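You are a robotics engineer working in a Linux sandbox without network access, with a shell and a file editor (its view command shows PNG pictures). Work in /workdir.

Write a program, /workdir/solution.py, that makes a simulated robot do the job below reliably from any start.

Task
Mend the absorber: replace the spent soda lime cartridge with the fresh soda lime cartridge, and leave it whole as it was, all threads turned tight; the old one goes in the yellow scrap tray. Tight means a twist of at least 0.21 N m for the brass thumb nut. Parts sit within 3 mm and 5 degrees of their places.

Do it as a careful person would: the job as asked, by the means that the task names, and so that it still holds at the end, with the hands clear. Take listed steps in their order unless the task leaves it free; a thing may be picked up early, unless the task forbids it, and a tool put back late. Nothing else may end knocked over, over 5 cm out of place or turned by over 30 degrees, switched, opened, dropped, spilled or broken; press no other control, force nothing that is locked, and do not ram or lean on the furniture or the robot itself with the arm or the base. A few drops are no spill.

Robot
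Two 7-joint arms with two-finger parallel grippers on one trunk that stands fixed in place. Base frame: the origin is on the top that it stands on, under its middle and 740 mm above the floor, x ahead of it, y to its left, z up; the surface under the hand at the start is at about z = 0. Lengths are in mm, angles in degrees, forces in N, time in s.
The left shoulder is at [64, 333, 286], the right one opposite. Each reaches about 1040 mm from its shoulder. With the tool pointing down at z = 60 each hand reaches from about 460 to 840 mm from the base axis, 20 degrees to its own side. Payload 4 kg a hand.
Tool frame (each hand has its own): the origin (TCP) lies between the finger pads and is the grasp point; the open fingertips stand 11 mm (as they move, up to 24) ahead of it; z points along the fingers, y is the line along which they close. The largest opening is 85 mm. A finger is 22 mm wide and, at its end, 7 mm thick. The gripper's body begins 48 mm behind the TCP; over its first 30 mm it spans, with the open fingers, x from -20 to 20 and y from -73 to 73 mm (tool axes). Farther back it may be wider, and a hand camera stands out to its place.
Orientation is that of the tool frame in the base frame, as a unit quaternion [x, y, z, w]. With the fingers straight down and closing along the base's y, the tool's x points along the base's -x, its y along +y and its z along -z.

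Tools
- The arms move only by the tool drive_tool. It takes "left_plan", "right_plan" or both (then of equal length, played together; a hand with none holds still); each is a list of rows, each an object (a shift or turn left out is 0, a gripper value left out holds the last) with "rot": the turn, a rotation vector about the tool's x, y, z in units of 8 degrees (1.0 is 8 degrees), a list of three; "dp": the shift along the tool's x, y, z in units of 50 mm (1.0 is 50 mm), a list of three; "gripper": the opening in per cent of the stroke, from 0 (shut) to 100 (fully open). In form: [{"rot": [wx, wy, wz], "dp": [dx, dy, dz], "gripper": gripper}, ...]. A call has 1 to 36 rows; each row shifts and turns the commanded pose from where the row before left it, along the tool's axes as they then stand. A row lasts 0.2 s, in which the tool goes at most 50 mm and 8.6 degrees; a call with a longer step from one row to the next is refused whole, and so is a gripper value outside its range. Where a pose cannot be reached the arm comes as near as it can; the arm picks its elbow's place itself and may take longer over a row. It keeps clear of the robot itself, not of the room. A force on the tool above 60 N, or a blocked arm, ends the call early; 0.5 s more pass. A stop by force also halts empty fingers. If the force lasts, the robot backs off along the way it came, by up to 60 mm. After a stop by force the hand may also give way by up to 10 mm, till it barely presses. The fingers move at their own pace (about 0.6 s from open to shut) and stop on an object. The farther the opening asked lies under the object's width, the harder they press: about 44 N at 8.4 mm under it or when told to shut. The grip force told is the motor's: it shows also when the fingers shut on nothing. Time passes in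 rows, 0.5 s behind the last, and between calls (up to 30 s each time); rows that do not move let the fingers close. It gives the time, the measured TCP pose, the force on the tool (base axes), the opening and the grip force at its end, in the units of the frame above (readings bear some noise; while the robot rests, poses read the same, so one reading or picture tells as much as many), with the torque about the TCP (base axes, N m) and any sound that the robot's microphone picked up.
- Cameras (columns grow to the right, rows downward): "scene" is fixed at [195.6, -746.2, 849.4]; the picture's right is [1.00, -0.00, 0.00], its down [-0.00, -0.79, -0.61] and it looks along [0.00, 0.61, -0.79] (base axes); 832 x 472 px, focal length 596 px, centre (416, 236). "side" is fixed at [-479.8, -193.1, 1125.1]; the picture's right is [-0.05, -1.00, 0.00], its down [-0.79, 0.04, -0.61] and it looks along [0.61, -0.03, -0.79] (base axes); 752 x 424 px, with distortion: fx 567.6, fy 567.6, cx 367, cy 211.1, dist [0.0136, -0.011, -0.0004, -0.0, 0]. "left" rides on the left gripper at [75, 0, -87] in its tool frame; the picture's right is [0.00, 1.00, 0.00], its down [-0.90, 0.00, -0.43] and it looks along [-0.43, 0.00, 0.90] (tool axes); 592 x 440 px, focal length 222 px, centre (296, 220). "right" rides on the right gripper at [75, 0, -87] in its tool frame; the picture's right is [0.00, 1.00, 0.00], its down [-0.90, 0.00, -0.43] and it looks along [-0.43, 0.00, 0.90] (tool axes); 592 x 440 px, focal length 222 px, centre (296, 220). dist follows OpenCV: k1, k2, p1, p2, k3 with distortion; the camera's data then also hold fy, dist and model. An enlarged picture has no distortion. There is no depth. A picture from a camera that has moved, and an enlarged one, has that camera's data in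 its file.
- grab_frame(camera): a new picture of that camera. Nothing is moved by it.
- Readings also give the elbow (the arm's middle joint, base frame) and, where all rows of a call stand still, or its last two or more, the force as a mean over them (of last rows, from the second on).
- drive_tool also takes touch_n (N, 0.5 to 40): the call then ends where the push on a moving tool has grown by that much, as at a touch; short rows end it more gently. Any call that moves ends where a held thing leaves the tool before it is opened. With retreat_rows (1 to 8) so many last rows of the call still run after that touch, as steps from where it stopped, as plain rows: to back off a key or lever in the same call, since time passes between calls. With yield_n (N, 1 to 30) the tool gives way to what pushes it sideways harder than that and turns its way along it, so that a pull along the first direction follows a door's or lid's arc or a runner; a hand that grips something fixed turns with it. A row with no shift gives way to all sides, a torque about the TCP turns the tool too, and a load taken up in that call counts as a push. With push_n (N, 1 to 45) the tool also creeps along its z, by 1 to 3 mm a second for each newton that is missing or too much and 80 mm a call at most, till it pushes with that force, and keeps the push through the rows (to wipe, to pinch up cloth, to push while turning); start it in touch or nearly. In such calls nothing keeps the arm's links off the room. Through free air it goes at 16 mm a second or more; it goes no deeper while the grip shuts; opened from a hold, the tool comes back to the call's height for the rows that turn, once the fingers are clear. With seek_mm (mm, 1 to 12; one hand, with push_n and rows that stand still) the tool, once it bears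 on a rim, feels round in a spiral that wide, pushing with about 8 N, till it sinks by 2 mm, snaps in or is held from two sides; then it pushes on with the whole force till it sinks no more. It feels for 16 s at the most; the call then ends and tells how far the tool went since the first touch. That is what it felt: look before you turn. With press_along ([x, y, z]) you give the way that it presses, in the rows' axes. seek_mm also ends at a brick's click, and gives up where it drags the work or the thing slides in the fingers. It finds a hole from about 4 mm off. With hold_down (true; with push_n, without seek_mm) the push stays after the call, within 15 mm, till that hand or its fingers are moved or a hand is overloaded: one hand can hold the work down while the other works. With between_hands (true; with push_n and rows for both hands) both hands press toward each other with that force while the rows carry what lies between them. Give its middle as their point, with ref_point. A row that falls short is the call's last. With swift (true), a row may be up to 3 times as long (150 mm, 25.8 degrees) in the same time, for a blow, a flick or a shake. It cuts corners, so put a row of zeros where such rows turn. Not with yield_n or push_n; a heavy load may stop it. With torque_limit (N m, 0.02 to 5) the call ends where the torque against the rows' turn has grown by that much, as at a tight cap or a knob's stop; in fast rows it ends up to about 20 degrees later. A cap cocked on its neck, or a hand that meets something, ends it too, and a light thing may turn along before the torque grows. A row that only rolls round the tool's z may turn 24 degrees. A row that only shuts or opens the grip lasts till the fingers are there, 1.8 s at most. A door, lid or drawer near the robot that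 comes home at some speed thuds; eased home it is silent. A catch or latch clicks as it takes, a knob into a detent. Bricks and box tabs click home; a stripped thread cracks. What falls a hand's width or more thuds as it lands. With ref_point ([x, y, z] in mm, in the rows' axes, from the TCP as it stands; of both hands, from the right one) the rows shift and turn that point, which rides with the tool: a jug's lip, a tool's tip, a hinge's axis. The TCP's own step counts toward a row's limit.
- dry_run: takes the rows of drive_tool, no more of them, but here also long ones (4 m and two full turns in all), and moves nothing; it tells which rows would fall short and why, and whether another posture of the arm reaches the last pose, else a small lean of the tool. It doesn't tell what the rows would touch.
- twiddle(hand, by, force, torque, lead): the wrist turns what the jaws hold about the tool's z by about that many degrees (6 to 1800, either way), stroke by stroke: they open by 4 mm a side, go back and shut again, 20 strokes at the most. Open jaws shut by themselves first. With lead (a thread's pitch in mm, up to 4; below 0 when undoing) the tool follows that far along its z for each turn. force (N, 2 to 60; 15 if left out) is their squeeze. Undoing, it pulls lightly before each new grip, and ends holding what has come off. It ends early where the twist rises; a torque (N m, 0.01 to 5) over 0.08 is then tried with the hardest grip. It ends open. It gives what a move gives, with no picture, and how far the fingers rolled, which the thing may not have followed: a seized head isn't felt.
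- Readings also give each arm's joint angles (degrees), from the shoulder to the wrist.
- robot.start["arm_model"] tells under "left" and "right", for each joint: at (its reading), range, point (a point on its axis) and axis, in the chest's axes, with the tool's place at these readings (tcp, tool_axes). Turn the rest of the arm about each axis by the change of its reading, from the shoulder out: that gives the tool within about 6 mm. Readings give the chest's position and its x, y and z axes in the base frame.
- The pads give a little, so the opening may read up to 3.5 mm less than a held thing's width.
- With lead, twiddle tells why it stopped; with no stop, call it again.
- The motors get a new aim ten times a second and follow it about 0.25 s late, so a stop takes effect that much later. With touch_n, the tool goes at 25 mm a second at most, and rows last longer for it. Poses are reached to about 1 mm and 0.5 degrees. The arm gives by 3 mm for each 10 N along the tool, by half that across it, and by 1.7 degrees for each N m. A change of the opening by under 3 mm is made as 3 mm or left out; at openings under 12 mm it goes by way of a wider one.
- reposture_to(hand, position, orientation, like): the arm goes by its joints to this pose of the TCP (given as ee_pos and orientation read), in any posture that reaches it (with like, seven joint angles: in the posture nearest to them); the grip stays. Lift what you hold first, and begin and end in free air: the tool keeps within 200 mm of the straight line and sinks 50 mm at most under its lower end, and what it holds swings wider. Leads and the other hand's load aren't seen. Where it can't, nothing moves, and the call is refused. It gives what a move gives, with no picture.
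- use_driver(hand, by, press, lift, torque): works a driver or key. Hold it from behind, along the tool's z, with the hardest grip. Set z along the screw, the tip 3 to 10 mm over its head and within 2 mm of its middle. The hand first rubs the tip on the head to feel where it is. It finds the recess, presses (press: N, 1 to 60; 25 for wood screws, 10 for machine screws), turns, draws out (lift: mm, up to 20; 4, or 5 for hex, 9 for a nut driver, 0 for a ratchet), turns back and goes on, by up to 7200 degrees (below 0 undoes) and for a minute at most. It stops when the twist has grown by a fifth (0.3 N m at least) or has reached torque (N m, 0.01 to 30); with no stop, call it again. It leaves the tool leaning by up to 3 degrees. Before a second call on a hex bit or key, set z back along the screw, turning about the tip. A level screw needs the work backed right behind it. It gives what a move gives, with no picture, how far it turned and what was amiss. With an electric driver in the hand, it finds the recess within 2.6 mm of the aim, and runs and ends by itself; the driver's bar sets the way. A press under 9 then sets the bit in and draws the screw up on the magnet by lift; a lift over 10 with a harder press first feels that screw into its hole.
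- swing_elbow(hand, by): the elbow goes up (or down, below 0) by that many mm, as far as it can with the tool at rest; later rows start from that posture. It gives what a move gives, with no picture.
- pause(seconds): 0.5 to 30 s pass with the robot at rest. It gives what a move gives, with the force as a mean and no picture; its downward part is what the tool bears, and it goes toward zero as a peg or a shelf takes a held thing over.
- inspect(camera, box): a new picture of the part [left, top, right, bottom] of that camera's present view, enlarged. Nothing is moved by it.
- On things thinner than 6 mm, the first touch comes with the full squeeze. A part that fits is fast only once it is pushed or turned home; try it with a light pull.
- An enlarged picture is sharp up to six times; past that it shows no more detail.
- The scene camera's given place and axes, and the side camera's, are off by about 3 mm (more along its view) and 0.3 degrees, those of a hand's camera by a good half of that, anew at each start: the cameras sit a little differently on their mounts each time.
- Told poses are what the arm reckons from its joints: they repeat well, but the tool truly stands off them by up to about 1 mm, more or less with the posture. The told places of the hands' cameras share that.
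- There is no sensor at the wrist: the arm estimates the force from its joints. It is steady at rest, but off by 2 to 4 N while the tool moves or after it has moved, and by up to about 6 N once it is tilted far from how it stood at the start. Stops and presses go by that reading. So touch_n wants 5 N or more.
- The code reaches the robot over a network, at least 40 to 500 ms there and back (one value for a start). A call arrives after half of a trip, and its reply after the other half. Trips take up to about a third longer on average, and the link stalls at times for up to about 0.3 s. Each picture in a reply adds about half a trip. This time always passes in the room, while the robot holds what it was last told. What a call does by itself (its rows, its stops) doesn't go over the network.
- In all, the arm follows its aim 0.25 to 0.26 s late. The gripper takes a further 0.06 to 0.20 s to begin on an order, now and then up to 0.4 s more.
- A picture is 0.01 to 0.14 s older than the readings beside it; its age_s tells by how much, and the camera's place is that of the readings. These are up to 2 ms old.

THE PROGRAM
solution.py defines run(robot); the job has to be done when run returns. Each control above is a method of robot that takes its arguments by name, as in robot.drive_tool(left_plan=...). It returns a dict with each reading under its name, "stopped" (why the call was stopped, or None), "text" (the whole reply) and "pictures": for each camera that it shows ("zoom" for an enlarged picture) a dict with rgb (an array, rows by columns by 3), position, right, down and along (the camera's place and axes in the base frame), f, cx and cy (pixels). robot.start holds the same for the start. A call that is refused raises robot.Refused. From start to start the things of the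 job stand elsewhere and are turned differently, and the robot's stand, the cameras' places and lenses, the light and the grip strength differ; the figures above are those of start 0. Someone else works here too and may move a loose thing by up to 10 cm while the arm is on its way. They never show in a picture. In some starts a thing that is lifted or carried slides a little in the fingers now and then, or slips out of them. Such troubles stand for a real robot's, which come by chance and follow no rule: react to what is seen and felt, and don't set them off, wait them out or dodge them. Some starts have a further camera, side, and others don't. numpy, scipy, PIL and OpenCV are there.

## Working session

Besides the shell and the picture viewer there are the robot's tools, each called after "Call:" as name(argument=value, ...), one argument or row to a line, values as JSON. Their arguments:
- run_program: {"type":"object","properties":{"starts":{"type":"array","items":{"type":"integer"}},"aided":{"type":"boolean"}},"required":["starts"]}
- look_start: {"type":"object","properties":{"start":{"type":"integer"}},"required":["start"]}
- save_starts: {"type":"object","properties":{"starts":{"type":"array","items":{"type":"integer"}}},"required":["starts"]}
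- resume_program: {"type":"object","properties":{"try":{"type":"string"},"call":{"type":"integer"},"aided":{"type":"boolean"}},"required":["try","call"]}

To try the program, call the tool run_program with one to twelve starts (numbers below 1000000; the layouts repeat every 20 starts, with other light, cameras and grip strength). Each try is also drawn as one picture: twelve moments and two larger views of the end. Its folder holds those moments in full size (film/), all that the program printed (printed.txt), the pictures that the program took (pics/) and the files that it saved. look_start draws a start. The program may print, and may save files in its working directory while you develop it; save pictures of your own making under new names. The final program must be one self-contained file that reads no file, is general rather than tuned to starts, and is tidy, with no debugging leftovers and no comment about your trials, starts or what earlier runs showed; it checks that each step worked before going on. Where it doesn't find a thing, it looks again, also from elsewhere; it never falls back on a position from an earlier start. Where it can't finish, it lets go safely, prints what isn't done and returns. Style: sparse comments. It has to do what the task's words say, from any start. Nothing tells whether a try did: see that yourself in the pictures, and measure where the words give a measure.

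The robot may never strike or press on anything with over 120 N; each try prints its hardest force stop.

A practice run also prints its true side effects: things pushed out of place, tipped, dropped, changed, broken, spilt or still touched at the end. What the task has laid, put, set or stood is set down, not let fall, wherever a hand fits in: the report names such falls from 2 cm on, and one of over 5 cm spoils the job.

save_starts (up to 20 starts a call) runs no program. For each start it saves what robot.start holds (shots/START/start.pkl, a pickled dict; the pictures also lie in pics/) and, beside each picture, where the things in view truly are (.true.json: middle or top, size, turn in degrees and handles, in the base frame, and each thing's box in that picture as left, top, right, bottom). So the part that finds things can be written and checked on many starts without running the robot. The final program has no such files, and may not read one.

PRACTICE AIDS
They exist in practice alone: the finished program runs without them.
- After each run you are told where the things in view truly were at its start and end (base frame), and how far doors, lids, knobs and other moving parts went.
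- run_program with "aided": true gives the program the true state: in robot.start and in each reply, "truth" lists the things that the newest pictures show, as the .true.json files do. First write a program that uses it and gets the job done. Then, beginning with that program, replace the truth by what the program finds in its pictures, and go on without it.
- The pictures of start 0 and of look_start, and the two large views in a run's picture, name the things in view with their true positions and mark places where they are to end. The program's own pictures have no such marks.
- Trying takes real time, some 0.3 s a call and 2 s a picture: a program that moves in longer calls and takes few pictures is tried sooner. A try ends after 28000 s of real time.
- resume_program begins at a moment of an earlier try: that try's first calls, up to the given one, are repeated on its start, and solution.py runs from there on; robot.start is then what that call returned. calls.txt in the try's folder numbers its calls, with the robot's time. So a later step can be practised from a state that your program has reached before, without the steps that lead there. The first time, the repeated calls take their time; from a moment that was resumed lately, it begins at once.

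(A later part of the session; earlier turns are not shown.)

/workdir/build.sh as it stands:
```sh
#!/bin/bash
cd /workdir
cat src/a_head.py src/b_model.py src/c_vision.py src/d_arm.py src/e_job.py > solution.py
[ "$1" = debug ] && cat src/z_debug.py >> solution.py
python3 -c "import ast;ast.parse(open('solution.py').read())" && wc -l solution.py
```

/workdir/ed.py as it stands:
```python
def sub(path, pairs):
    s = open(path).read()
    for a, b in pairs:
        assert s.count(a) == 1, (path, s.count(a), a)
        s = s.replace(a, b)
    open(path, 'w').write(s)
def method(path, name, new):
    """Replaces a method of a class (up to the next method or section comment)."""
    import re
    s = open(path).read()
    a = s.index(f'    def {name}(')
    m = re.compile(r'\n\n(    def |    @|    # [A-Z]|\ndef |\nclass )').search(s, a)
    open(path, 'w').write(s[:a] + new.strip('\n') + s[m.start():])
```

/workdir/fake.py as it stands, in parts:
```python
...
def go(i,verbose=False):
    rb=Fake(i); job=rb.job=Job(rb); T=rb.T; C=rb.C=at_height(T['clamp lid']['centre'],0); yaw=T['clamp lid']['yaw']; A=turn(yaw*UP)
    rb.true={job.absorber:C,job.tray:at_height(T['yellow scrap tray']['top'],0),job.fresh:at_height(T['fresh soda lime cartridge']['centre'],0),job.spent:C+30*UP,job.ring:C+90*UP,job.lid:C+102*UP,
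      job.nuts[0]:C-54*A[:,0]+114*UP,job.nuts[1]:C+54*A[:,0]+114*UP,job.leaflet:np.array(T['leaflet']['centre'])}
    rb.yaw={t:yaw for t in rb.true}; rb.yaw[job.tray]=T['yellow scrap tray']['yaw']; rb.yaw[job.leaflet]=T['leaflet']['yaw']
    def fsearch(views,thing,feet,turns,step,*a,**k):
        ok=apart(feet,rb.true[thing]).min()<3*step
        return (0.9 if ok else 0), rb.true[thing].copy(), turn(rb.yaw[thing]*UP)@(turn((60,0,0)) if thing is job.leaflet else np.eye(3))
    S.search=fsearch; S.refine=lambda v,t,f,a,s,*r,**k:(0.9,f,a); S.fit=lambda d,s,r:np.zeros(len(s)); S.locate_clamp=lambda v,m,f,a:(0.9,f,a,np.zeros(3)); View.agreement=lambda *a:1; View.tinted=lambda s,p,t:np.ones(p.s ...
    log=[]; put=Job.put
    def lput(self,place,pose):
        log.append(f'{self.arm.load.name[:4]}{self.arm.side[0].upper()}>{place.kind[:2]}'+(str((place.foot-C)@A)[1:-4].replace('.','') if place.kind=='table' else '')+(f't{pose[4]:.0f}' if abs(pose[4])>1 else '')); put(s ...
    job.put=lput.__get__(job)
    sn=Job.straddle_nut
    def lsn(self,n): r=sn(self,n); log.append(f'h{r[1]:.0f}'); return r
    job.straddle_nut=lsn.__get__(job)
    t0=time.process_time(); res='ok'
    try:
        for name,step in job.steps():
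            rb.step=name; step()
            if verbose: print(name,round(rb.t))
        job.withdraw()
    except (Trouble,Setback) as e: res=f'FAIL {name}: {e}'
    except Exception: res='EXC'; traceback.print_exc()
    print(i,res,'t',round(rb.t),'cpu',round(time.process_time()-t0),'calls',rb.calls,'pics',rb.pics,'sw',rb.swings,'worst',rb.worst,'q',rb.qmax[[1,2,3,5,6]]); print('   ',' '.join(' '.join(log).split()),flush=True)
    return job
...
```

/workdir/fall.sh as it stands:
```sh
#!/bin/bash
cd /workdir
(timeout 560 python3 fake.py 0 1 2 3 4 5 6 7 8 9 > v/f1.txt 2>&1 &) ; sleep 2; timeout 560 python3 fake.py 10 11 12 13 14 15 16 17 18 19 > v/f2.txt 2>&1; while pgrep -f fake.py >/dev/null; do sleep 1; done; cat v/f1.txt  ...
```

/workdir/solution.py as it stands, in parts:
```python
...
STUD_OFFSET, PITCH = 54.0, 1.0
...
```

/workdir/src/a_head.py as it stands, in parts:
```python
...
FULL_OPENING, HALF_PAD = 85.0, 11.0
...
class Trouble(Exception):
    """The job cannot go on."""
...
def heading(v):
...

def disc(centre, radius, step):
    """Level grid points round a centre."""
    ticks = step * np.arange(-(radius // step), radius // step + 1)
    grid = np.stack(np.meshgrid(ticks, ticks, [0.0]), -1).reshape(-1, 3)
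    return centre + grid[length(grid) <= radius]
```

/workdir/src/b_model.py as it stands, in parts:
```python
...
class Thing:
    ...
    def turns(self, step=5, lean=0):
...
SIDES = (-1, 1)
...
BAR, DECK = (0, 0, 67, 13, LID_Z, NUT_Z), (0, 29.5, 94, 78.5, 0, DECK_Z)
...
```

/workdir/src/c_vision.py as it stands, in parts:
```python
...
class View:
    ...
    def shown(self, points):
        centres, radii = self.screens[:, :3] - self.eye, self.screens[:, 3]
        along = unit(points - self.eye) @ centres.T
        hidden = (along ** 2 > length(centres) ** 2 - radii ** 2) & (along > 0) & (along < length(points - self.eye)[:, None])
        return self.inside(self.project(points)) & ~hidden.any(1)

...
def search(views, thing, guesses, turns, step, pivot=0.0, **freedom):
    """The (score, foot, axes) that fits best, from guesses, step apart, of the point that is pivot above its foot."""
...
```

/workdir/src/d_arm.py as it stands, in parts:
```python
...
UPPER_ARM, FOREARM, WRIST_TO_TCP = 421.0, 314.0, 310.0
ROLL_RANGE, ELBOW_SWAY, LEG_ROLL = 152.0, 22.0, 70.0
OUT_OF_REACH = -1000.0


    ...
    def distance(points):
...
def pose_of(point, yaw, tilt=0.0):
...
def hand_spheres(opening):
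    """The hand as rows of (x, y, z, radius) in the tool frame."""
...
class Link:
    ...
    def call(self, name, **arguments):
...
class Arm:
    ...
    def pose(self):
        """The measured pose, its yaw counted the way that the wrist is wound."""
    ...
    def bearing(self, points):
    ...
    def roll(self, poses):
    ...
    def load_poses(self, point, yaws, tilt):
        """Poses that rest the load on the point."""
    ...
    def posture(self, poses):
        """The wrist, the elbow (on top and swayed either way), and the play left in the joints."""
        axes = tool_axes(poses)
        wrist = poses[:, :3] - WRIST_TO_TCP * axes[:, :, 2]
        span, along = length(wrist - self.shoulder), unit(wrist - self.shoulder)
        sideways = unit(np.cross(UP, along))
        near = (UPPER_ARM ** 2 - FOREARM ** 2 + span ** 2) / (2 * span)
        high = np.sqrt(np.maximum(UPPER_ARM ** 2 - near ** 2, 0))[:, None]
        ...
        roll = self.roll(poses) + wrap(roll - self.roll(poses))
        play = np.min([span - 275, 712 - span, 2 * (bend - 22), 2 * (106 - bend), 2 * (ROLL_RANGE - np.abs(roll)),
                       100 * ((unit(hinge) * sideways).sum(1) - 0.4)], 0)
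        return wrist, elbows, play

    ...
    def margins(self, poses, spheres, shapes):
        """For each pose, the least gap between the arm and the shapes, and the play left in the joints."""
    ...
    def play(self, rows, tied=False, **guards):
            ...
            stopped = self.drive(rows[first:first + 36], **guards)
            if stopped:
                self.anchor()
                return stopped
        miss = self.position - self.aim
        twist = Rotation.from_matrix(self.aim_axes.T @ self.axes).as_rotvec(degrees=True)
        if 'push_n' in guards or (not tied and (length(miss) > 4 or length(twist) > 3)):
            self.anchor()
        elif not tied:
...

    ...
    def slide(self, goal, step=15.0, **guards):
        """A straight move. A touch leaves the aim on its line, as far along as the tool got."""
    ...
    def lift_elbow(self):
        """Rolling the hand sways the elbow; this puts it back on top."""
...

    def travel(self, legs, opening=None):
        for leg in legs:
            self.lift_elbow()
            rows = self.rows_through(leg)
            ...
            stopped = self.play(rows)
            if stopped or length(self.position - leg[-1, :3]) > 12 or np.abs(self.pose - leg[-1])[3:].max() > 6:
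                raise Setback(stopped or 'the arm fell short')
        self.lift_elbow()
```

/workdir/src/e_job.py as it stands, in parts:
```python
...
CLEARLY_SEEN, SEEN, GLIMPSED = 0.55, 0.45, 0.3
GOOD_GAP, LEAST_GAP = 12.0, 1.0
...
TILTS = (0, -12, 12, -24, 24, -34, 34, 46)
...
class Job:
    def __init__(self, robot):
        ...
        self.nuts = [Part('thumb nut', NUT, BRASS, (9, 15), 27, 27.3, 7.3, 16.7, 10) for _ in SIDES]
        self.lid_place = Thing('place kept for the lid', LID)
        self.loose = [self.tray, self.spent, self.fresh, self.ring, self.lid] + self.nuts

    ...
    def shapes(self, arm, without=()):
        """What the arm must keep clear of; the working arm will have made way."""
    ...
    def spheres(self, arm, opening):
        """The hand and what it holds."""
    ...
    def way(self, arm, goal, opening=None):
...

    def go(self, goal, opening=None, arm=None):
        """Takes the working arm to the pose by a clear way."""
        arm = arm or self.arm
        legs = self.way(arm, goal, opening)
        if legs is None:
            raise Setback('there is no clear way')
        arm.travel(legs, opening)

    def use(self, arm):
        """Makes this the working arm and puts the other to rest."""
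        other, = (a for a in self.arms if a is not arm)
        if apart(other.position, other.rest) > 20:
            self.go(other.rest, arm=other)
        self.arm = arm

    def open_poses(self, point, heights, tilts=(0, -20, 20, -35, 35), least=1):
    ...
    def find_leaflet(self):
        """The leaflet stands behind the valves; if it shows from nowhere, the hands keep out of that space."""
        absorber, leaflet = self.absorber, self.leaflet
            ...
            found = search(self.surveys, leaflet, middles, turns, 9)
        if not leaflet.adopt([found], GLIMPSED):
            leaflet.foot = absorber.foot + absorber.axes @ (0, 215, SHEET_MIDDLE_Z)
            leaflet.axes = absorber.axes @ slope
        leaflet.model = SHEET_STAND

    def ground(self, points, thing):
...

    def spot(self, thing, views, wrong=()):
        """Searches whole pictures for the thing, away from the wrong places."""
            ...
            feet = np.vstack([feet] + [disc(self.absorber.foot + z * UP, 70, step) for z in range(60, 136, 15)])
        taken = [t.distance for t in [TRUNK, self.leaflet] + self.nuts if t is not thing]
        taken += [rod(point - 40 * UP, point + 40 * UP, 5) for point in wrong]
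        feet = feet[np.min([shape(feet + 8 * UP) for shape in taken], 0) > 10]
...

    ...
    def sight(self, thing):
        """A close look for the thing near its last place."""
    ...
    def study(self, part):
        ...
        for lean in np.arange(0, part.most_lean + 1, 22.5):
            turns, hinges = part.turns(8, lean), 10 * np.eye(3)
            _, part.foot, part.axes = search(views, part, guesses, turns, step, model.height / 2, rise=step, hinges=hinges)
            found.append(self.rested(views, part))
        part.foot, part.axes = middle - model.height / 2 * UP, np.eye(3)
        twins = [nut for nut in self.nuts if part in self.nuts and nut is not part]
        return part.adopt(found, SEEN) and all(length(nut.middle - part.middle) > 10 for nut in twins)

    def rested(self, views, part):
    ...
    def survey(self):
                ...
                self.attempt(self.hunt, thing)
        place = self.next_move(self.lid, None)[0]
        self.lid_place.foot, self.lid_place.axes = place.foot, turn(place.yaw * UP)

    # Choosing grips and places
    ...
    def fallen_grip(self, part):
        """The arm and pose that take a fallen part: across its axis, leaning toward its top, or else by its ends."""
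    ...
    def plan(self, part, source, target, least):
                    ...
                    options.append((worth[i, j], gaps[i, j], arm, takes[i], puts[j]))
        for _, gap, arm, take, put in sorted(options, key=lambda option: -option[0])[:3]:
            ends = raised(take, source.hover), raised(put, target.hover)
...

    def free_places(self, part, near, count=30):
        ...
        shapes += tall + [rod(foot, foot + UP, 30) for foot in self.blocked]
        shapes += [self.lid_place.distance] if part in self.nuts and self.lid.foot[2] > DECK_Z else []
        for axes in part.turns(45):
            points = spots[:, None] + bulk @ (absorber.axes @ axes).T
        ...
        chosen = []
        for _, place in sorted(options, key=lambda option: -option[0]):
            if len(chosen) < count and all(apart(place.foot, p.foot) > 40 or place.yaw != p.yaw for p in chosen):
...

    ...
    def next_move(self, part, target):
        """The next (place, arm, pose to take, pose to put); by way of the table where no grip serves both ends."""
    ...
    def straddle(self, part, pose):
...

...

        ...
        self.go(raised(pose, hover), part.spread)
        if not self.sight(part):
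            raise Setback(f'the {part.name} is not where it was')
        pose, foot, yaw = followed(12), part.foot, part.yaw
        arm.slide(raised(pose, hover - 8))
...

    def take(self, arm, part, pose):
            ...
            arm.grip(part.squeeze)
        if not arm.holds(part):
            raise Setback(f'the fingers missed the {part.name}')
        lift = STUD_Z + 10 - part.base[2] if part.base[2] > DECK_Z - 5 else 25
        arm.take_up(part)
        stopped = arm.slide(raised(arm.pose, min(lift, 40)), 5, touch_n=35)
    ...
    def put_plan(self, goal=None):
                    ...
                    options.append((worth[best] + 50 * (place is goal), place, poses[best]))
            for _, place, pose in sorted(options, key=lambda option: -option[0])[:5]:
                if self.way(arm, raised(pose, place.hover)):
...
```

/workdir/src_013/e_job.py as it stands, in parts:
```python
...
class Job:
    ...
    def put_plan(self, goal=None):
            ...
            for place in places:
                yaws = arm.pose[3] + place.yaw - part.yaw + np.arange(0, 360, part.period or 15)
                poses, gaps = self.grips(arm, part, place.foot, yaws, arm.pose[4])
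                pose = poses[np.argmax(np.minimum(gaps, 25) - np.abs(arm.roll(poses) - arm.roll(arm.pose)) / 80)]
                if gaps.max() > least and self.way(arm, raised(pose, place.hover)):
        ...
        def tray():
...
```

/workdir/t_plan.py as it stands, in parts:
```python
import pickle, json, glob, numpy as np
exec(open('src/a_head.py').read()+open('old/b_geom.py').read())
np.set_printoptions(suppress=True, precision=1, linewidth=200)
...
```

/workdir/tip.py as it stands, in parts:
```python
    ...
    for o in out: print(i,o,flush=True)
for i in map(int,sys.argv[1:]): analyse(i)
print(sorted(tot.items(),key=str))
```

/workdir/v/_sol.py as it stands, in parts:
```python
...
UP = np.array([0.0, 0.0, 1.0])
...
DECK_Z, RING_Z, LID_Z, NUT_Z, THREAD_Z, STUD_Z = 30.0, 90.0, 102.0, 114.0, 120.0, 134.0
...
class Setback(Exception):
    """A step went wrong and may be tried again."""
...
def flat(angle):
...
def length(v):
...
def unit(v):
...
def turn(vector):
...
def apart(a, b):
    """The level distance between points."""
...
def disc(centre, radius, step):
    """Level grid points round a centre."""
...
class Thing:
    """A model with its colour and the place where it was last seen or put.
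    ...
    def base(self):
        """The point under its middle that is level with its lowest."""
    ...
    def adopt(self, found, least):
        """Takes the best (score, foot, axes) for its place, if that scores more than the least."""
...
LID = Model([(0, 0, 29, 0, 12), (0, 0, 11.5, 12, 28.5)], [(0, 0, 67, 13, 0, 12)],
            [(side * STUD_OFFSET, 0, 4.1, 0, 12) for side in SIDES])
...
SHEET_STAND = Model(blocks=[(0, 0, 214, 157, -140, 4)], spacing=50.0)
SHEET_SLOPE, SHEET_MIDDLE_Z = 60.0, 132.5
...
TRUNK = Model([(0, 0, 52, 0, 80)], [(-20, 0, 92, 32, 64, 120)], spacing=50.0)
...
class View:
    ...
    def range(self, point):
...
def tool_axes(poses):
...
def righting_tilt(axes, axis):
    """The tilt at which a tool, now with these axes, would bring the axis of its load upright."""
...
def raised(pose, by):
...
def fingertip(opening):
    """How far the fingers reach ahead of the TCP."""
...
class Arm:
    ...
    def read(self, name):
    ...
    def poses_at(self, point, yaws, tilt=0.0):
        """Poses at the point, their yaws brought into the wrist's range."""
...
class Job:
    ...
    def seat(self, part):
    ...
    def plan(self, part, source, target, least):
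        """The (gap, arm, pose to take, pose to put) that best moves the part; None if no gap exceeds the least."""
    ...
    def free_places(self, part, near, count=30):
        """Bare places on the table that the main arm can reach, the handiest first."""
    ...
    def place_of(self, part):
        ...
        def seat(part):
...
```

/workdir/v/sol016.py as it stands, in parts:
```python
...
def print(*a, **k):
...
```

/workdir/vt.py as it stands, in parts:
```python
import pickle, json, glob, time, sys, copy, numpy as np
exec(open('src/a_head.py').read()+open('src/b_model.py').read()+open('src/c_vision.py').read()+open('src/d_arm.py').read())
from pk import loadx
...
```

```bash
cd /workdir && sed -n 402,466p runs/016_start16/log.txt | grep -v "inspect\|^   R " | cut -c1-170 | tail -22; grep -n "cal " runs/016_start16/log.txt; grep "scrap tray" runs/016_start16/log.txt | tail -1 | cut -c1-150; ls runs/016_start16/pics | tail -3; ls runs/016_start16/film
```

```text
   S57 thumb nut v3 score 0.23 [ 341.4 -276.6   -7.4] yaw0.9 lean2.4 cpu0.4 true [227.0, -282.0] z0.0 yaw49.0 tilt0
  STUDY thumb nut False [ 325.3 -271.2   17.4] lean0 true ([227.0, -282.0, 8.0], 0)
   S66 thumb nut v1 score 0.26 [ 315.2 -178.8    4.0] yaw0.0 lean0.0 cpu0.2 true [252.0, -203.0] z-4.0 yaw-58.0 tilt90
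   S67 thumb nut v1 score 0.27 [ 327.4 -188.4   17.4] yaw-60.0 lean90.0 cpu1.6 true [252.0, -203.0] z-4.0 yaw-58.0 tilt90
#281 t636 drive l n8 g[85]  -> [ 284.2 -131.0  189.3   -7.7    0.1] w85.2 F[1.2 0.7 1.2] Mz-0.05 q3 18 
#282 t637 drive l n2 g[85]  -> [273.0 -96.7 200.5 -23.5   0.4] w85.2 F[ 0.4 -0.1  1.1] Mz-0.07 q3 16 
   S68 thumb nut v1 score 0.56 [ 252.0 -203.0    0.0] yaw0.0 lean0.0 cpu0.3 true [252.0, -203.0] z-4.0 yaw-58.0 tilt90
   S69 thumb nut v1 score 0.41 [ 239.9 -213.1   13.4] yaw-45.0 lean90.0 cpu1.6 true [252.0, -203.0] z-4.0 yaw-58.0 tilt90
> study thumb nut
#284 t642 drive l n8 g[85]  -> [ 258.5 -181.6  149.8   35.4    0.6] w85.2 F[0.9 0.4 1.3] Mz-0.09 q3 28 
#285 t644 swing l n0 g[] {'by': 20.89} -> [ 258.6 -181.3  150.1   35.2    0.4] w85.2 F[0.6 0.1 1.5] Mz-0.02 q3 19 
#286 t645 drive l n2 g[85]  -> [ 251.2 -203.3  137.4   49.9   -0.3] w85.2 F[1.1 1.3 0.5] Mz0.09 q3 22 
#288 t648 drive l n9 g[85]  -> [ 250.9 -203.6  137.5  -17.8   -0.2] w85.2 F[ 0.3  0.7 -0.3] Mz0.00 q3 4 
#289 t650 drive l n7 g[85]  -> [ 252.1 -202.9  137.6  -70.0   -0.1] w85.2 F[-0.5  0.4  0.6] Mz0.14 q3 -9 
#291 t653 drive l n9 g[85]  -> [ 252.0 -202.3  136.6 -137.7   -0.1] w85.2 F[0.8 0.6 1.2] Mz0.06 q3 -26 
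#292 t655 swing l n0 g[] {'by': 22.83} -> [ 252.1 -202.9  137.3 -137.5   -0.1] w85.2 F[0.5 0.7 1.0] Mz0.11 q3 -11 
#293 t657 drive l n7 g[85]  -> [ 252.4 -203.0  137.7 -190.2    0.3] w85.2 F[0.8 1.0 0.8] Mz-0.15 q3 -26 
#294 t659 swing l n0 g[] {'by': 22.46} -> [ 252.1 -203.1  137.7 -190.0    0.3] w85.2 F[1.2 0.1 1.1] Mz-0.04 q3 -12 
   S70 thumb nut v3 score 0.27 [ 249.5 -204.1    3.3] yaw-2.7 lean2.9 cpu0.6 true [252.0, -203.0] z-4.0 yaw-58.0 tilt90
  STUDY thumb nut True [ 251.4 -203.1   13.4] lean90 true ([252.0, -203.0, 14.0], 90)
PRINT Stopped: there is no room to pick the thumb nut up. Not done: run the first nut down; run the second nut down; tighten the second nut; tighten the first nut; check 
> withdraw
26:  cal [171.4 -83.1   0.0] -44.8479943832849 [ 0.8  0.2 -0.3] [ 4.8 22.9]
   S29 scrap tray v1 score 0.76 [ 333.8 -229.7    0.0] yaw144.9 lean0.0 cpu0.3 true [335.0, -230.0] z0.0 yaw-32.0 tilt0
334_zoom.png
339_zoom.json
339_zoom.png
00_0s.png
01_23s.png
02_55s.png
03_99s.png
04_137s.png
05_175s.png
06_222s.png
07_280s.png
08_352s.png
09_461s.png
10_569s.png
11_675s.png
```

View /workdir/runs/016_start16/film/11_675s.png

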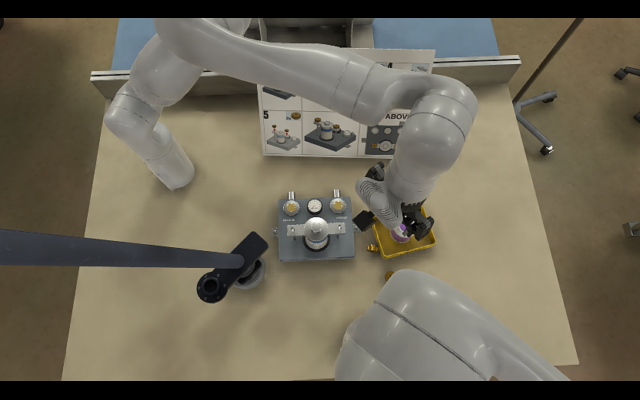

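```bash
cd /workdir && cp -r src src_016 && python3 - <<'EOF'
from ed import *
sub('src/d_arm.py', [
("ROLL_RANGE, ELBOW_SWAY, LEG_ROLL = 152.0, 22.0, 70.0\n", "ROLL_RANGE, ELBOW_SWAY, LEG_ROLL = 152.0, 22.0, 70.0\nWRIST_BERTH = 135.0  # the robot lets a wrist come no nearer to the other arm's upright axis\n"),
("""        play = np.min([span - 275, 712 - span, 2 * (bend - 22), 2 * (106 - bend), 2 * (ROLL_RANGE - np.abs(roll)),
                       100 * ((unit(hinge) * sideways).sum(1) - 0.4)], 0)
""", """        berth = apart(np.linspace(poses[:, :3], wrist, 4)[1:], self.shoulder * (1, -1, 1)).min(0)
        play = np.min([span - 275, 712 - span, 2 * (bend - 22), 2 * (106 - bend), 2 * (ROLL_RANGE - np.abs(roll)),
                       100 * ((unit(hinge) * sideways).sum(1) - 0.4), berth - WRIST_BERTH], 0)
"""),
("""    def travel(self, legs, opening=None):
        for leg in legs:""", """    def travel(self, legs, opening=None):
        \"\"\"Follows the legs of a way; False if the arm falls short.\"\"\"
        for leg in legs:"""),
("""            if stopped or length(self.position - leg[-1, :3]) > 12 or np.abs(self.pose - leg[-1])[3:].max() > 6:
                raise Setback(stopped or 'the arm fell short')
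        self.lift_elbow()
""", """            if stopped:
                raise Setback(stopped)
            if length(self.position - leg[-1, :3]) > 12 or np.abs(self.pose - leg[-1])[3:].max() > 6:
                return False
        self.lift_elbow()
        return True
"""),
])
method('src/e_job.py', 'go', '''
    def go(self, goal, opening=None, arm=None):
        """Takes the working arm to the pose by a clear way; where it falls short, it sidesteps and plans anew."""
        arm = arm or self.arm
        for _ in range(3):
            legs = self.way(arm, goal, opening)
            if legs is None:
                raise Setback('there is no clear way')
            if arm.travel(legs, opening):
                return
            near = np.array([pose_of(point, *arm.pose[3:]) for point in disc(arm.position, 40, 10)])
            room = arm.margins(near, self.spheres(arm, arm.opening), self.shapes(arm, [arm.load])).min(1)
            arm.slide(near[room.argmax()], 5, touch_n=9)
        raise Setback('the arm fell short')
''')
sub('src/e_job.py', [
("""        taken = [t.distance for t in [TRUNK, self.leaflet] + self.nuts if t is not thing]
""", """        taken = [t.distance for t in {TRUNK, self.leaflet, *self.nuts, *self.twins(thing)} - {thing}]
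"""),
("""        twins = [nut for nut in self.nuts if part in self.nuts and nut is not part]
        return part.adopt(found, SEEN) and all(length(nut.middle - part.middle) > 10 for nut in twins)
""", """        return part.adopt(found, SEEN) and all(length(t.middle - part.middle) > 0.4 * t.girth for t in self.twins(part))
"""),
("""    def spot(self, thing, views, wrong=()):""", """    def twins(self, thing):
        \"\"\"The things already found that might be taken for this one.\"\"\"
        pairs = [pair for pair in (self.nuts, [self.spent, self.fresh]) if thing in pair]
        return [t for pair in pairs for t in pair if t is not thing and t.foot is not None]

    def spot(self, thing, views, wrong=()):"""),
])
EOF
cat > tnut.py <<'EOF'
from fake import *
import fake
from tip import setpose
bring=Job.bring
def b(self,part,target=None):
    if target and part in self.nuts:
        part.axes=turn(90*flat(float(sys.argv[1]) if 0 else HEAD+90)); part.foot=np.zeros(3); part.foot=part.foot+np.array([251.4,-203.1,0])-part.base
        print('tray gap',self.tray.distance(part.rims).min(),'abs',self.absorber.distance(part.rims).min())
        t0=time.process_time()
        try: print(self.fallen_grip(part),part.width)
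        except Trouble as e: print(e)
        print('cpu',time.process_time()-t0); raise SystemExit
    return bring(self,part,target)
Job.bring=b
import os
HEAD=float(os.environ['HEAD'])
fake.go(16)
EOF
grep "^   R " runs/016_start16/log.txt | tail -9; sed -i 's/^for i in map(int,sys.argv\[1:\]): analyse(i)/if __name__!="__main__": sys.argv=sys.argv[:1]\n&/' tip.py
```

```text
   R 0.27 [ 249.2 -204.5    7.5] lean0@0
   R 0.27 [ 246.3 -206.2   10.4] lean26@64
   R 0.28 [ 249.2 -205.4   11.6] lean48@54
   R 0.30 [ 250.2 -203.5   13.3] lean73@-150
   R 0.64 [ 251.4 -203.1   13.4] lean90@-148
   R 0.18 [ 252.6 -202.9   26.8] lean111@43
   R 0.25 [ 247.4 -203.1   15.1] lean131@-91
   R 0.24 [ 248.9 -203.4   19.0] lean156@-42
   R 0.33 [ 250.2 -203.2   15.7] lean180@-91
```

```bash
cd /workdir && HEAD=-148 python3 tnut.py 2>&1 | tail -4; python3 - <<'EOF'
from ed import *
method('src/e_job.py', 'fallen_grip', '''
    def fallen_grips(self, part, aside):
        """The (worth, width, arm, pose) that take a fallen part: across its axis, leaning toward its top, or by its ends."""
        axis, waist = part.axes[:, 2], part.hold - 18
        bite = min(part.girth / 5, waist - 1.5)
        holds = [(0, part.girth)] + ([(90, part.model.height)] if abs(axis[2]) < 0.3 else [])
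        for (askance, part.width), arm, tilt in product(holds, self.arms, TILTS):
            poses = arm.poses_at(part.foot + waist * axis, heading(axis) + np.arange(0, 360, 15), tilt)
            axes, tip = tool_axes(poses), fingertip(part.width)
            poses[:, :3] -= axes @ (aside - abs(axis[2]) * tilt / 6, 0, tip - bite)
            poses[:, 2] = np.maximum(poses[:, 2], part.base[2] + 3 + np.abs(axes[0, 2]) @ (HALF_PAD, 0, tip))
            gaps = self.gaps(arm, part, part.base, poses)
            skews = np.abs(np.degrees(np.arcsin(np.abs(axes[:, :, 1] @ axis).clip(0, 1))) - askance)
            righting = askance + (not askance) * righting_tilt(axes, axis)
            worth = (np.minimum(gaps, 15) - np.abs(righting - np.clip(righting, -24, 34)) / 2
                     - 0.7 * skews - abs(tilt) / 10 - 8 * (arm is not self.main))
            for i in np.flatnonzero((gaps > LEAST_GAP) & (skews < 23)):
                yield worth[i], part.width, arm, poses[i]

    def fallen_grip(self, part):
        """The arm and pose that take a fallen part; off the middle of the pads only where room is short."""
        for aside in (0, -7, 7):
            for _, part.width, arm, pose in best_of(self.fallen_grips(part, aside), 8):
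                if self.way(arm, raised(pose, 50), part.spread):
                    return arm, pose
        raise Trouble(f'there is no room to pick the {part.name} up')
''')
sub('src/a_head.py', [('''def disc(centre''', '''def best_of(options, count=None):
    """The options that are worth most; each begins with its worth."""
    return sorted(options, key=lambda option: -option[0])[:count]


def disc(centre''')])
sub('src/e_job.py', [
("sorted(options, key=lambda option: -option[0])[:3]", "best_of(options, 3)"),
("sorted(options, key=lambda option: -option[0])[:5]", "best_of(options, 5)"),
("in sorted(options, key=lambda option: -option[0]):", "in best_of(options):"),
])
EOF
HEAD=-148 python3 tnut.py 2>&1 | tail -4
```

```text
[]
tray gap 1.9704548816231124 abs 32.374248046068274
(<_sol.Arm object at 0x7f14a6f1f230>, array([ 250., -204.,   32.,  -43.,    0.])) 15.0
cpu 0.7353323960000004
[]
tray gap 1.9704548816231124 abs 32.374248046068274
(<_sol.Arm object at 0x7f5d20ab30e0>, array([ 250., -204.,   32.,  -43.,    0.])) 15.0
cpu 0.8148532549999992
```

```bash
cd /workdir && sed -i "s/        print('tray gap'/        self.tray.foot=np.array([333.8,-229.7,0]); self.tray.axes=turn(144.9*UP); print([len(list(self.fallen_grips(part,a))) for a in (0,-7,7)])\n&/" tnut.py && HEAD=-148 python3 tnut.py 2>&1 | tail -4; ./fall.sh
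```

```text
[0, 0, 4]
tray gap -0.6364423630404872 abs 32.374248046068274
(<_sol.Arm object at 0x7ffa7ecdf0e0>, array([ 246., -198.,   32.,  -58.,    0.])) 15.0
cpu 2.394275800000001
0 ok t 878 cpu 17 calls 329 pics 63 sw 6 worst (55, 'base', 'left', 'take off the seal ') q [ 71.  60. 121.  94. 147.]
    thumL>ta-140 -38 thumL>ta153 -51 clamL>ta140 115 sealL>ta 115 -115 spenL>trt12 fresL>set-12   h100
1 ok t 879 cpu 17 calls 328 pics 63 sw 7 worst (50, 'up', 'left', 'put the lid back') q [ 68.  48. 135.  98. 166.]
    thumL>ta153 -76 thumL>ta229 -76 clamL>ta 25 -127 sealL>ta 204 -153 spenL>tr fresL>set-12   h100
2 ok t 879 cpu 19 calls 328 pics 63 sw 4 worst (60, 'base', 'left', 'seat the fresh car') q [ 67.  57. 121. 105. 140.]
    thumL>ta-162 90 thumL>ta -90 -108 clamL>ta-180 -36 sealL>ta-252 72 spenL>trt12 fresL>se   h100
3 ok t 912 cpu 16 calls 342 pics 63 sw 14 worst (50, 'mast', 'left', 'seat the fresh car') q [ 64.  42. 121.  98. 155.]
    thumL>ta-13 165 thumL>ta191 -89 clamL>ta191 140 sealL>ta 51 178 spenL>tr fresL>set12   h100
4 ok t 897 cpu 18 calls 336 pics 63 sw 5 worst (50, 'up', 'left', 'take off the lid') q [ 61.  55. 138.  96. 159.]
    thumL>ta140 -89 thumL>ta153 102 clamL>ta -25 -127 sealL>ta -0 178 spenR>tr fresL>set-12   h100
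5 ok t 881 cpu 18 calls 330 pics 63 sw 7 worst (49, 'base', 'left', 'take off the first') q [ 70.  49. 112. 102. 136.]
    thumL>ta 64 -115 thumL>ta153 0 clamL>ta191 89 sealL>ta267 165 spenL>trt12 fresL>se   h100
6 ok t 871 cpu 21 calls 328 pics 63 sw 3 worst (57, 'base', 'left', 'seat the fresh car') q [ 66.  43. 116.  99. 155.]
    thumL>ta-115 -115 thumL>ta153 102 clamL>ta 115 -115 sealL>ta-153 -25 spenL>trt12 fresL>set-12   h100
7 ok t 911 cpu 20 calls 347 pics 67 sw 10 worst (91, 'base', 'left', 'put the spent cart') q [ 67.  48. 134.  98. 147.]
    thumL>ta-180 54 thumL>ta-252 54 clamL>ta -18 -126 sealL>ta-180 126 spenL>ta-234 -18 spenL>trt24 fresL>se   h100
8 ok t 924 cpu 18 calls 344 pics 63 sw 14 worst (48, 'base', 'left', 'run the second nut') q [ 61.  57. 135.  97. 151.]
    thumL>ta-162 72 thumL>ta162 -18 clamL>ta 18 -126 sealL>ta-360 216 spenR>trt-12 fresL>set-12   h100
9 ok t 904 cpu 18 calls 335 pics 63 sw 9 worst (55, 'base', 'left', 'run the first nut ') q [ 69.  55. 135. 100. 144.]
    thumL>ta 38 -115 thumL>ta153 102 clamL>ta-115 -115 sealL>ta 127 -127 spenR>trt-12 fresL>se   h100
10 ok t 966 cpu 25 calls 355 pics 67 sw 6 worst (51, 'up', 'left', 'run the first nut ') q [ 71.  64. 138. 104. 139.]
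    thumL>ta 64 -115 thumL>ta-153 102 clamL>ta-153 -76 sealL>ta178 255 spenR>trt-12 fresL>se sealR>ta-191 38 t-24   h100
11 ok t 924 cpu 18 calls 341 pics 63 sw 12 worst (56, 'base', 'right', 'seat the fresh car') q [ 67.  63. 138.  96. 156.]
    thumR>ta -51 -102 thumR>ta165 64 clamR>ta 140 -115 sealR>ta140 165 spenL>tr fresR>set-12  thumR>se thumR>se h100
12 ok t 897 cpu 18 calls 335 pics 63 sw 14 worst (65, 'base', 'left', 'put the spent cart') q [ 66.  58. 137. 103. 148.]
    thumL>ta-162 90 thumL>ta-216 144 clamL>ta 18 -126 sealL>ta-126 162 spenL>tr fresL>set-12   h100
13 ok t 962 cpu 21 calls 363 pics 67 sw 7 worst (40, 'up', 'left', 'seat the fresh car') q [ 69.  47. 138. 105. 142.]
    h80 thumL>ta-153 127 thumL>ta115 165 clamL>ta178 76 sealL>ta216 242 spenL>ta216 344 spenR>trt-12 fresL>set-12  thumL>se h80 thumL>se h80 h100
14 ok t 878 cpu 17 calls 329 pics 63 sw 5 worst (54, 'base', 'left', 'put the lid back') q [ 65.  61. 137.  98. 149.]
    thumL>ta178 51 thumL>ta140 -64 clamL>ta 25 -127 sealL>ta255 76 spenL>tr fresL>set-12   h100
15 ok t 875 cpu 17 calls 329 pics 63 sw 6 worst (49, 'up', 'left', 'take off the lid') q [ 69.  40. 132.  99. 156.]
    thumL>ta153 -51 thumL>ta 204 -102 clamL>ta 25 -127 sealL>ta255 -51 spenL>tr fresL>set-12   h100
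16 ok t 887 cpu 17 calls 333 pics 63 sw 11 worst (49, 'up', 'left', 'put the lid back') q [ 65.  43. 136.  95. 154.]
    thumL>ta165 115 thumL>ta -0 178 clamL>ta 25 -127 sealL>ta 204 -127 spenL>tr fresL>set-12   h100
17 ok t 903 cpu 19 calls 335 pics 63 sw 7 worst (92, 'up', 'left', 'put the lid back') q [ 55.  61. 135. 105. 148.]
    thumL>ta-180 36 thumL>ta-162 108 clamL>ta -18 -126 sealL>ta-252 90 spenR>trt-12 fresL>se   h100
18 ok t 909 cpu 18 calls 337 pics 63 sw 10 worst (55, 'base', 'left', 'take off the first') q [ 67.  67. 135. 103. 143.]
    thumL>ta 38 -115 thumL>ta 115 -115 clamL>ta-115 -115 sealL>ta165 89 spenR>trt-12 fresL>set-12   h100
19 ok t 914 cpu 19 calls 336 pics 63 sw 10 worst (71, 'up', 'right', 'take off the seal ') q [ 64.  67. 138.  92. 155.]
    thumR>ta -64 -115 thumR>ta165 64 clamR>ta 140 -115 sealR>ta178 -25 spenL>tr fresR>se  thumR>se thumR>se h100
```

```bash
cd /workdir && cat > tring.py <<'EOF'
from fake import *
import fake
nm=Job.next_move
def n(self,part,target):
    if part is self.ring:
        src=self.place_of(part); A=self.absorber
        if target: d=self.plan(part,src,target,-20); print('direct',d and d[0])
        else:
          for place in self.free_places(part,part.foot):
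            t=self.plan(part,src,place,-20); o=self.plan(part,place,self.seat(part),-20)
            print((place.foot-A.foot)@A.axes,place.foot,apart(place.foot,self.main.shoulder).round(),t and round(t[0]),o and round(o[0]))
    return nm(self,part,target)
Job.next_move=n
fake.go(int(sys.argv[1]))
EOF
python3 tring.py 10
```

```text
[165.  89.   0.] [ 422. -278.    0.] 708.0 None None
[178. 153.   0.] [ 476. -242.    0.] 707.0 None None
[178. 204.   0.] [ 512. -206.    0.] 701.0 None None
[178. 255.   0.] [ 548. -170.    0.] 699.0 4 4
[178. 305.   0.] [ 584. -134.    0.] 700.0 None None
[178. 356.   0.] [620. -98.   0.] 705.0 None None
direct 4.224571834727186
direct 25.0
10 ok t 966 cpu 26 calls 355 pics 67 sw 6 worst (51, 'up', 'left', 'run the first nut ') q [ 71.  64. 138. 104. 139.]
    h100 thumL>ta 64 -115 h100 thumL>ta-153 102 clamL>ta-153 -76 sealL>ta178 255 spenR>trt-12 fresL>se sealR>ta-191 38 t-24 sealL>se clamL>se thumL>se h100 thumL>se h100 h100 h100 h100
```

```bash
cd /workdir && python3 - <<'EOF'
from ed import *
sub('src/e_job.py', [
("""        self.lid_place = Thing('place kept for the lid', LID)
""", """        self.kept = {}  # places on the table held free for the large parts
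"""),
("""        place = self.next_move(self.lid, None)[0]
        self.lid_place.foot, self.lid_place.axes = place.foot, turn(place.yaw * UP)
""", """        self.keep(self.lid, self.next_move(self.lid, None)[0])
        for place in self.free_places(self.ring, self.ring.foot, 1):
            self.keep(self.ring, place)

    def keep(self, part, place):
        kept = self.kept[part] = Thing(part.name, part.model)
        kept.foot, kept.axes = place.foot, turn(place.yaw * UP)
"""),
("""        shapes += [self.lid_place.distance] if part in self.nuts and self.lid.foot[2] > DECK_Z else []
""", """        shapes += [kept.distance for owner, kept in self.kept.items() if owner is not part]
"""),
("""        if not arm.holds(part):
            raise Setback(f'the fingers missed the {part.name}')
""", """        if not arm.holds(part):
            raise Setback(f'the fingers missed the {part.name}')
        self.kept.pop(part, None)
"""),
])
s=open('fake.py').read()
if 'GAPS' not in s:
    s=s.replace("    t0=time.process_time(); res='ok'", """    pl=Job.plan; nm=Job.next_move; G={}  # GAPS
    def lpl(self,*a):
        r=pl(self,*a)
        if r: G[r[3].tobytes()]=r[0]
        return r
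    def lnm(self,*a):
        r=nm(self,*a); g=G[r[3].tobytes()]
        if g<12: log.append(f'[GAP{g:.0f}]')
        return r
    job.plan=lpl.__get__(job); job.next_move=lnm.__get__(job)
    t0=time.process_time(); res='ok'""")
    open('fake.py','w').write(s)
EOF
./fall.sh | sed 's/ t [0-9]* cpu.*worst/ /; s/ q \[.*//' | paste - - | cut -c1-230
```

```text
0 ok  (54, 'up', 'left', 'put the seal ring ')	    thumL>ta-140 -38 thumL>ta-13 165 clamL>ta140 115 sealL>ta 115 -115 spenL>trt12 fresL>set-12   h100
1 ok  (50, 'up', 'left', 'put the lid back')	    thumL>ta -0 178 thumL>ta255 -76 clamL>ta 25 -127 sealL>ta165 -89 spenL>tr fresL>set-12   h100
2 ok  (60, 'base', 'left', 'seat the fresh car')	    thumL>ta -90 -108 thumL>ta-252 54 clamL>ta-180 -36 sealL>ta-180 108 spenL>trt12 fresL>se   h100
3 ok  (48, 'base', 'left', 'take off the secon')	    thumL>ta-13 165 thumL>ta153 -76 clamL>ta191 140 sealL>ta 51 178 spenL>tr fresL>set12   h100
4 ok  (50, 'up', 'left', 'take off the lid')	    thumL>ta -0 178 thumL>ta153 102 clamL>ta -25 -127 sealL>ta 140 -115 spenR>tr fresL>set-12   h100
5 ok  (49, 'base', 'left', 'take off the seal ')	    thumL>ta153 0 thumL>ta140 64 clamL>ta216 89 sealL>ta 64 -115 spenL>trt12 fresL>se   h100
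6 ok  (57, 'base', 'left', 'seat the fresh car')	    thumL>ta-153 -25 thumL>ta153 102 clamL>ta 115 -115 sealL>ta-115 -115 spenL>trt12 fresL>set-12   h100
7 ok  (91, 'base', 'left', 'put the spent cart')	    thumL>ta-144 90 thumL>ta-144 -108 clamL>ta -18 -126 sealL>ta-234 54 spenL>ta162 18 t12 spenL>trt24 fresL>se   h100
8 ok  (48, 'base', 'left', 'run the second nut')	    thumL>ta-360 198 thumL>ta162 -18 clamL>ta 18 -126 sealL>ta-180 90 spenR>trt-12 fresL>set-12   h100
9 ok  (55, 'base', 'left', 'run the first nut ')	    thumL>ta 38 -115 thumL>ta 115 -115 clamL>ta-115 -115 sealL>ta178 102 spenR>trt-12 fresL>se   h100
10 ok  (53, 'up', 'left', 'take off the seal ')	    thumL>ta-127 -25 thumL>ta-153 102 clamL>ta-178 -76 sealL>ta 64 -115 spenR>trt-12 fresL>se  [GAP10]  h100
11 ok  (56, 'base', 'right', 'seat the fresh car')	    thumR>ta -51 -102 thumR>ta165 64 clamR>ta 140 -115 sealR>ta140 165 spenL>tr fresR>set-12  thumR>se thumR>se h100
12 ok  (65, 'base', 'left', 'put the spent cart')	    thumL>ta-252 144 thumL>ta-126 162 clamL>ta 18 -126 sealL>ta-180 90 spenL>tr fresL>set-12   h100
13 ok  (43, 'up', 'left', 'take off the secon')	    h80 thumL>ta115 165 thumL>ta153 0 clamL>ta191 115 sealL>ta-140 140 spenL>ta229 255 t12 spenL>trt24 fresL>set-12  thumL>se h80 thumL>se h80 h100
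14 ok  (54, 'base', 'left', 'put the lid back')	    thumL>ta140 -64 thumL>ta280 76 clamL>ta 25 -127 sealL>ta191 64 spenL>tr fresL>set-12   h100
15 ok  (49, 'up', 'left', 'take off the lid')	    thumL>ta127 153 thumL>ta140 89 clamL>ta 25 -127 sealL>ta165 -64 spenL>tr fresL>set-12   h100
16 ok  (49, 'up', 'left', 'put the lid back')	    thumL>ta -0 178 thumL>ta 191 -115 clamL>ta 25 -127 sealL>ta165 140 spenL>tr fresL>set-12   h100
17 ok  (86, 'mast', 'left', 'run the second nut')	    thumL>ta-198 0 thumL>ta-126 162 clamL>ta -18 -126 sealL>ta-180 90 spenR>trt-12 fresL>se   h100
18 ok  (47, 'base', 'left', 'take off the seal ')	    thumL>ta140 -89 thumL>ta153 -25 clamL>ta-115 -115 sealL>ta 51 -127 spenR>trt-12 fresL>set-12   h100
19 ok  (71, 'up', 'right', 'take off the seal ')	    thumR>ta165 64 thumR>ta165 -13 clamR>ta 140 -115 sealR>ta -76 -127 spenL>tr fresR>se  thumR>se thumR>se h100
```

```bash
cd /workdir && python3 - <<'EOF'
from ed import *
sub('src/e_job.py', [
('''        """The leaflet stands behind the valves; if it shows from nowhere, the hands keep out of that space."""''',
 '''        """The leaflet leans on a stand behind the valves, and the arms must keep clear of it."""'''),
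("""        if not leaflet.adopt([found], GLIMPSED):
            leaflet.foot = absorber.foot + absorber.axes @ (0, 215, SHEET_MIDDLE_Z)
            leaflet.axes = absorber.axes @ slope
        leaflet.model = SHEET_STAND
""", """        leaflet.foot, leaflet.axes, leaflet.model = found[1], found[2], SHEET_STAND
"""),
("""        if not self.sight(part):
            raise Setback(f'the {part.name} is not where it was')
""", """        if not self.sight(part) and not part.fallen:
            raise Setback(f'the {part.name} is not where it was')
"""),
])
EOF
./build.sh; awk 'length>120{print FILENAME": "FNR": "length": "$0}' src/[a-e]_*.py; grep -h "leaflet v" runs/01[56]_*/log.txt | awk '{print $5}' | sort | head -5 | tr '\n' ' '
```

```text
1634 solution.py
src/b_model.py: 35: 130:         beyond = [np.stack([apart(points, (x, y)) - radius, np.abs(points[..., 2] - (top + bottom) / 2) - (top - bottom) / 2], -1)
src/b_model.py: 174: 123:                       [DECK, (0, 29.5, 117, 12, 0, 8)] + [(side * 60, 115, 10, 18, 0, 28) for side in SIDES], spacing=50.0)
src/c_vision.py: 44: 126:         hidden = (along ** 2 > length(centres) ** 2 - radii ** 2) & (along > 0) & (along < length(points - self.eye)[:, None])
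src/d_arm.py: 193: 127:         outs = [np.cross(along, sideways) * np.cos(a) + sideways * np.sin(a) for a in np.radians([0, -ELBOW_SWAY, ELBOW_SWAY])]
src/d_arm.py: 230: 127:         return np.stack([self.bearing(poses), apart(poses, self.shoulder), poses[..., 2], self.roll(poses), poses[..., 4]], -1)
src/d_arm.py: 249: 128:         columns = [[end + (0, 0, by, 0, 0) for by in np.r_[0, (floor - end[2]) % 25 + np.arange(0, 300, 25)]] for end in (a, b)]
src/e_job.py: 59: 121:         return np.vstack([hand_spheres(arm.opening), np.c_[(points - arm.position) @ arm.axes, np.full(len(points), 3)]])
src/e_job.py: 262: 123:             _, part.foot, part.axes = search(views, part, guesses, turns, step, model.height / 2, rise=step, hinges=hinges)
src/e_job.py: 344: 125:         """The (worth, width, arm, pose) that take a fallen part: across its axis, leaning toward its top, or by its ends."""
src/e_job.py: 605: 123:         poses = arm.load_poses(place.foot, arm.pose[3] + place.yaw - part.yaw + np.arange(0, 360, part.period or 15), tilt)
src/e_job.py: 737: 124:                 reply = self.link.call('twiddle', hand=arm.side, by=min(2 * half, 160), lead=PITCH, force=20, torque=torque)
0.39 0.46 0.50 0.50 0.50 
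```

```bash
cd /workdir && python3 - <<'EOF'
from ed import *
sub('src/b_model.py', [
("""        beyond = [np.stack([apart(points, (x, y)) - radius, np.abs(points[..., 2] - (top + bottom) / 2) - (top - bottom) / 2], -1)
""", """        z = points[..., 2]
        beyond = [np.stack([apart(points, (x, y)) - radius, np.maximum(z - top, bottom - z)], -1)
"""),
("""                      [DECK, (0, 29.5, 117, 12, 0, 8)] + [(side * 60, 115, 10, 18, 0, 28) for side in SIDES], spacing=50.0)
""", """                      [DECK, (0, 29.5, 117, 12, 0, 8)] + [(side * 60, 115, 10, 18, 0, 28) for side in SIDES],
                      spacing=50.0)
"""),
])
sub('src/c_vision.py', [
("""        along = unit(points - self.eye) @ centres.T
        hidden = (along ** 2 > length(centres) ** 2 - radii ** 2) & (along > 0) & (along < length(points - self.eye)[:, None])
""", """        along, far = unit(points - self.eye) @ centres.T, length(points - self.eye)[:, None]
        hidden = (along ** 2 > length(centres) ** 2 - radii ** 2) & (along > 0) & (along < far)
"""),
])
sub('src/d_arm.py', [
("""        outs = [np.cross(along, sideways) * np.cos(a) + sideways * np.sin(a) for a in np.radians([0, -ELBOW_SWAY, ELBOW_SWAY])]
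""", """        sways = np.radians([0, -ELBOW_SWAY, ELBOW_SWAY])
        outs = [np.cross(along, sideways) * np.cos(sway) + sideways * np.sin(sway) for sway in sways]
"""),
("""        return np.stack([self.bearing(poses), apart(poses, self.shoulder), poses[..., 2], self.roll(poses), poses[..., 4]], -1)
""", """        radius = apart(poses, self.shoulder)
        return np.stack([self.bearing(poses), radius, poses[..., 2], self.roll(poses), poses[..., 4]], -1)
"""),
("""        columns = [[end + (0, 0, by, 0, 0) for by in np.r_[0, (floor - end[2]) % 25 + np.arange(0, 300, 25)]] for end in (a, b)]
""", """        rises = np.arange(0, 300, 25)
        columns = [[raised(end, by) for by in np.r_[0, (floor - end[2]) % 25 + rises]] for end in (a, b)]
"""),
])
sub('src/e_job.py', [
("""        return np.vstack([hand_spheres(arm.opening), np.c_[(points - arm.position) @ arm.axes, np.full(len(points), 3)]])
""", """        held = np.c_[(points - arm.position) @ arm.axes, np.full(len(points), 3)]
        return np.vstack([hand_spheres(arm.opening), held])
"""),
("""            turns, hinges = part.turns(8, lean), 10 * np.eye(3)
            _, part.foot, part.axes = search(views, part, guesses, turns, step, model.height / 2, rise=step, hinges=hinges)
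""", """            _, part.foot, part.axes = search(views, part, guesses, part.turns(8, lean), step, model.height / 2,
                                             rise=step, hinges=10 * np.eye(3))
"""),
('''"""The (worth, width, arm, pose) that take a fallen part: across its axis, leaning toward its top, or by its ends."""''',
 '''"""The (worth, width, arm, pose) of grips across a fallen part, leaning toward its top, or on its ends."""'''),
("""        poses = arm.load_poses(place.foot, arm.pose[3] + place.yaw - part.yaw + np.arange(0, 360, part.period or 15), tilt)
""", """        yaws = arm.pose[3] + place.yaw - part.yaw + np.arange(0, 360, part.period or 15)
        poses = arm.load_poses(place.foot, yaws, tilt)
"""),
("""                reply = self.link.call('twiddle', hand=arm.side, by=min(2 * half, 160), lead=PITCH, force=20, torque=torque)
""", """                reply = self.link.call('twiddle', hand=arm.side, by=min(2 * half, 160), lead=PITCH, force=20,
                                       torque=torque)
"""),
])
EOF
./build.sh; awk 'length>120' solution.py; python3 -m pyflakes solution.py 2>&1 | head; timeout 300 python3 fake.py 10 13 | cut -c1-200; ./build.sh debug
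```

```text
1642 solution.py
python3.13: No module named pyflakes
10 ok t 896 cpu 27 calls 330 pics 63 sw 3 worst (53, 'up', 'left', 'take off the seal ') q [ 72.  49. 138. 100. 137.]
    h100 thumL>ta-127 -25 h100 thumL>ta-153 102 clamL>ta-178 -76 sealL>ta 64 -115 spenR>trt-12 fresL>se sealL>se clamL>se [GAP10] thumL>se h100 thumL>se h100 h100 h100 h100
13 ok t 922 cpu 19 calls 356 pics 67 sw 3 worst (43, 'up', 'left', 'take off the secon') q [ 71.  36. 120. 103. 140.]
    h80 thumL>ta115 165 h100 thumL>ta153 0 clamL>ta191 115 sealL>ta-140 140 spenL>ta229 255 t12 spenL>trt24 fresL>set-12 sealL>se clamL>se thumL>se h80 thumL>se h100 h100 h80 h100
1711 solution.py
```

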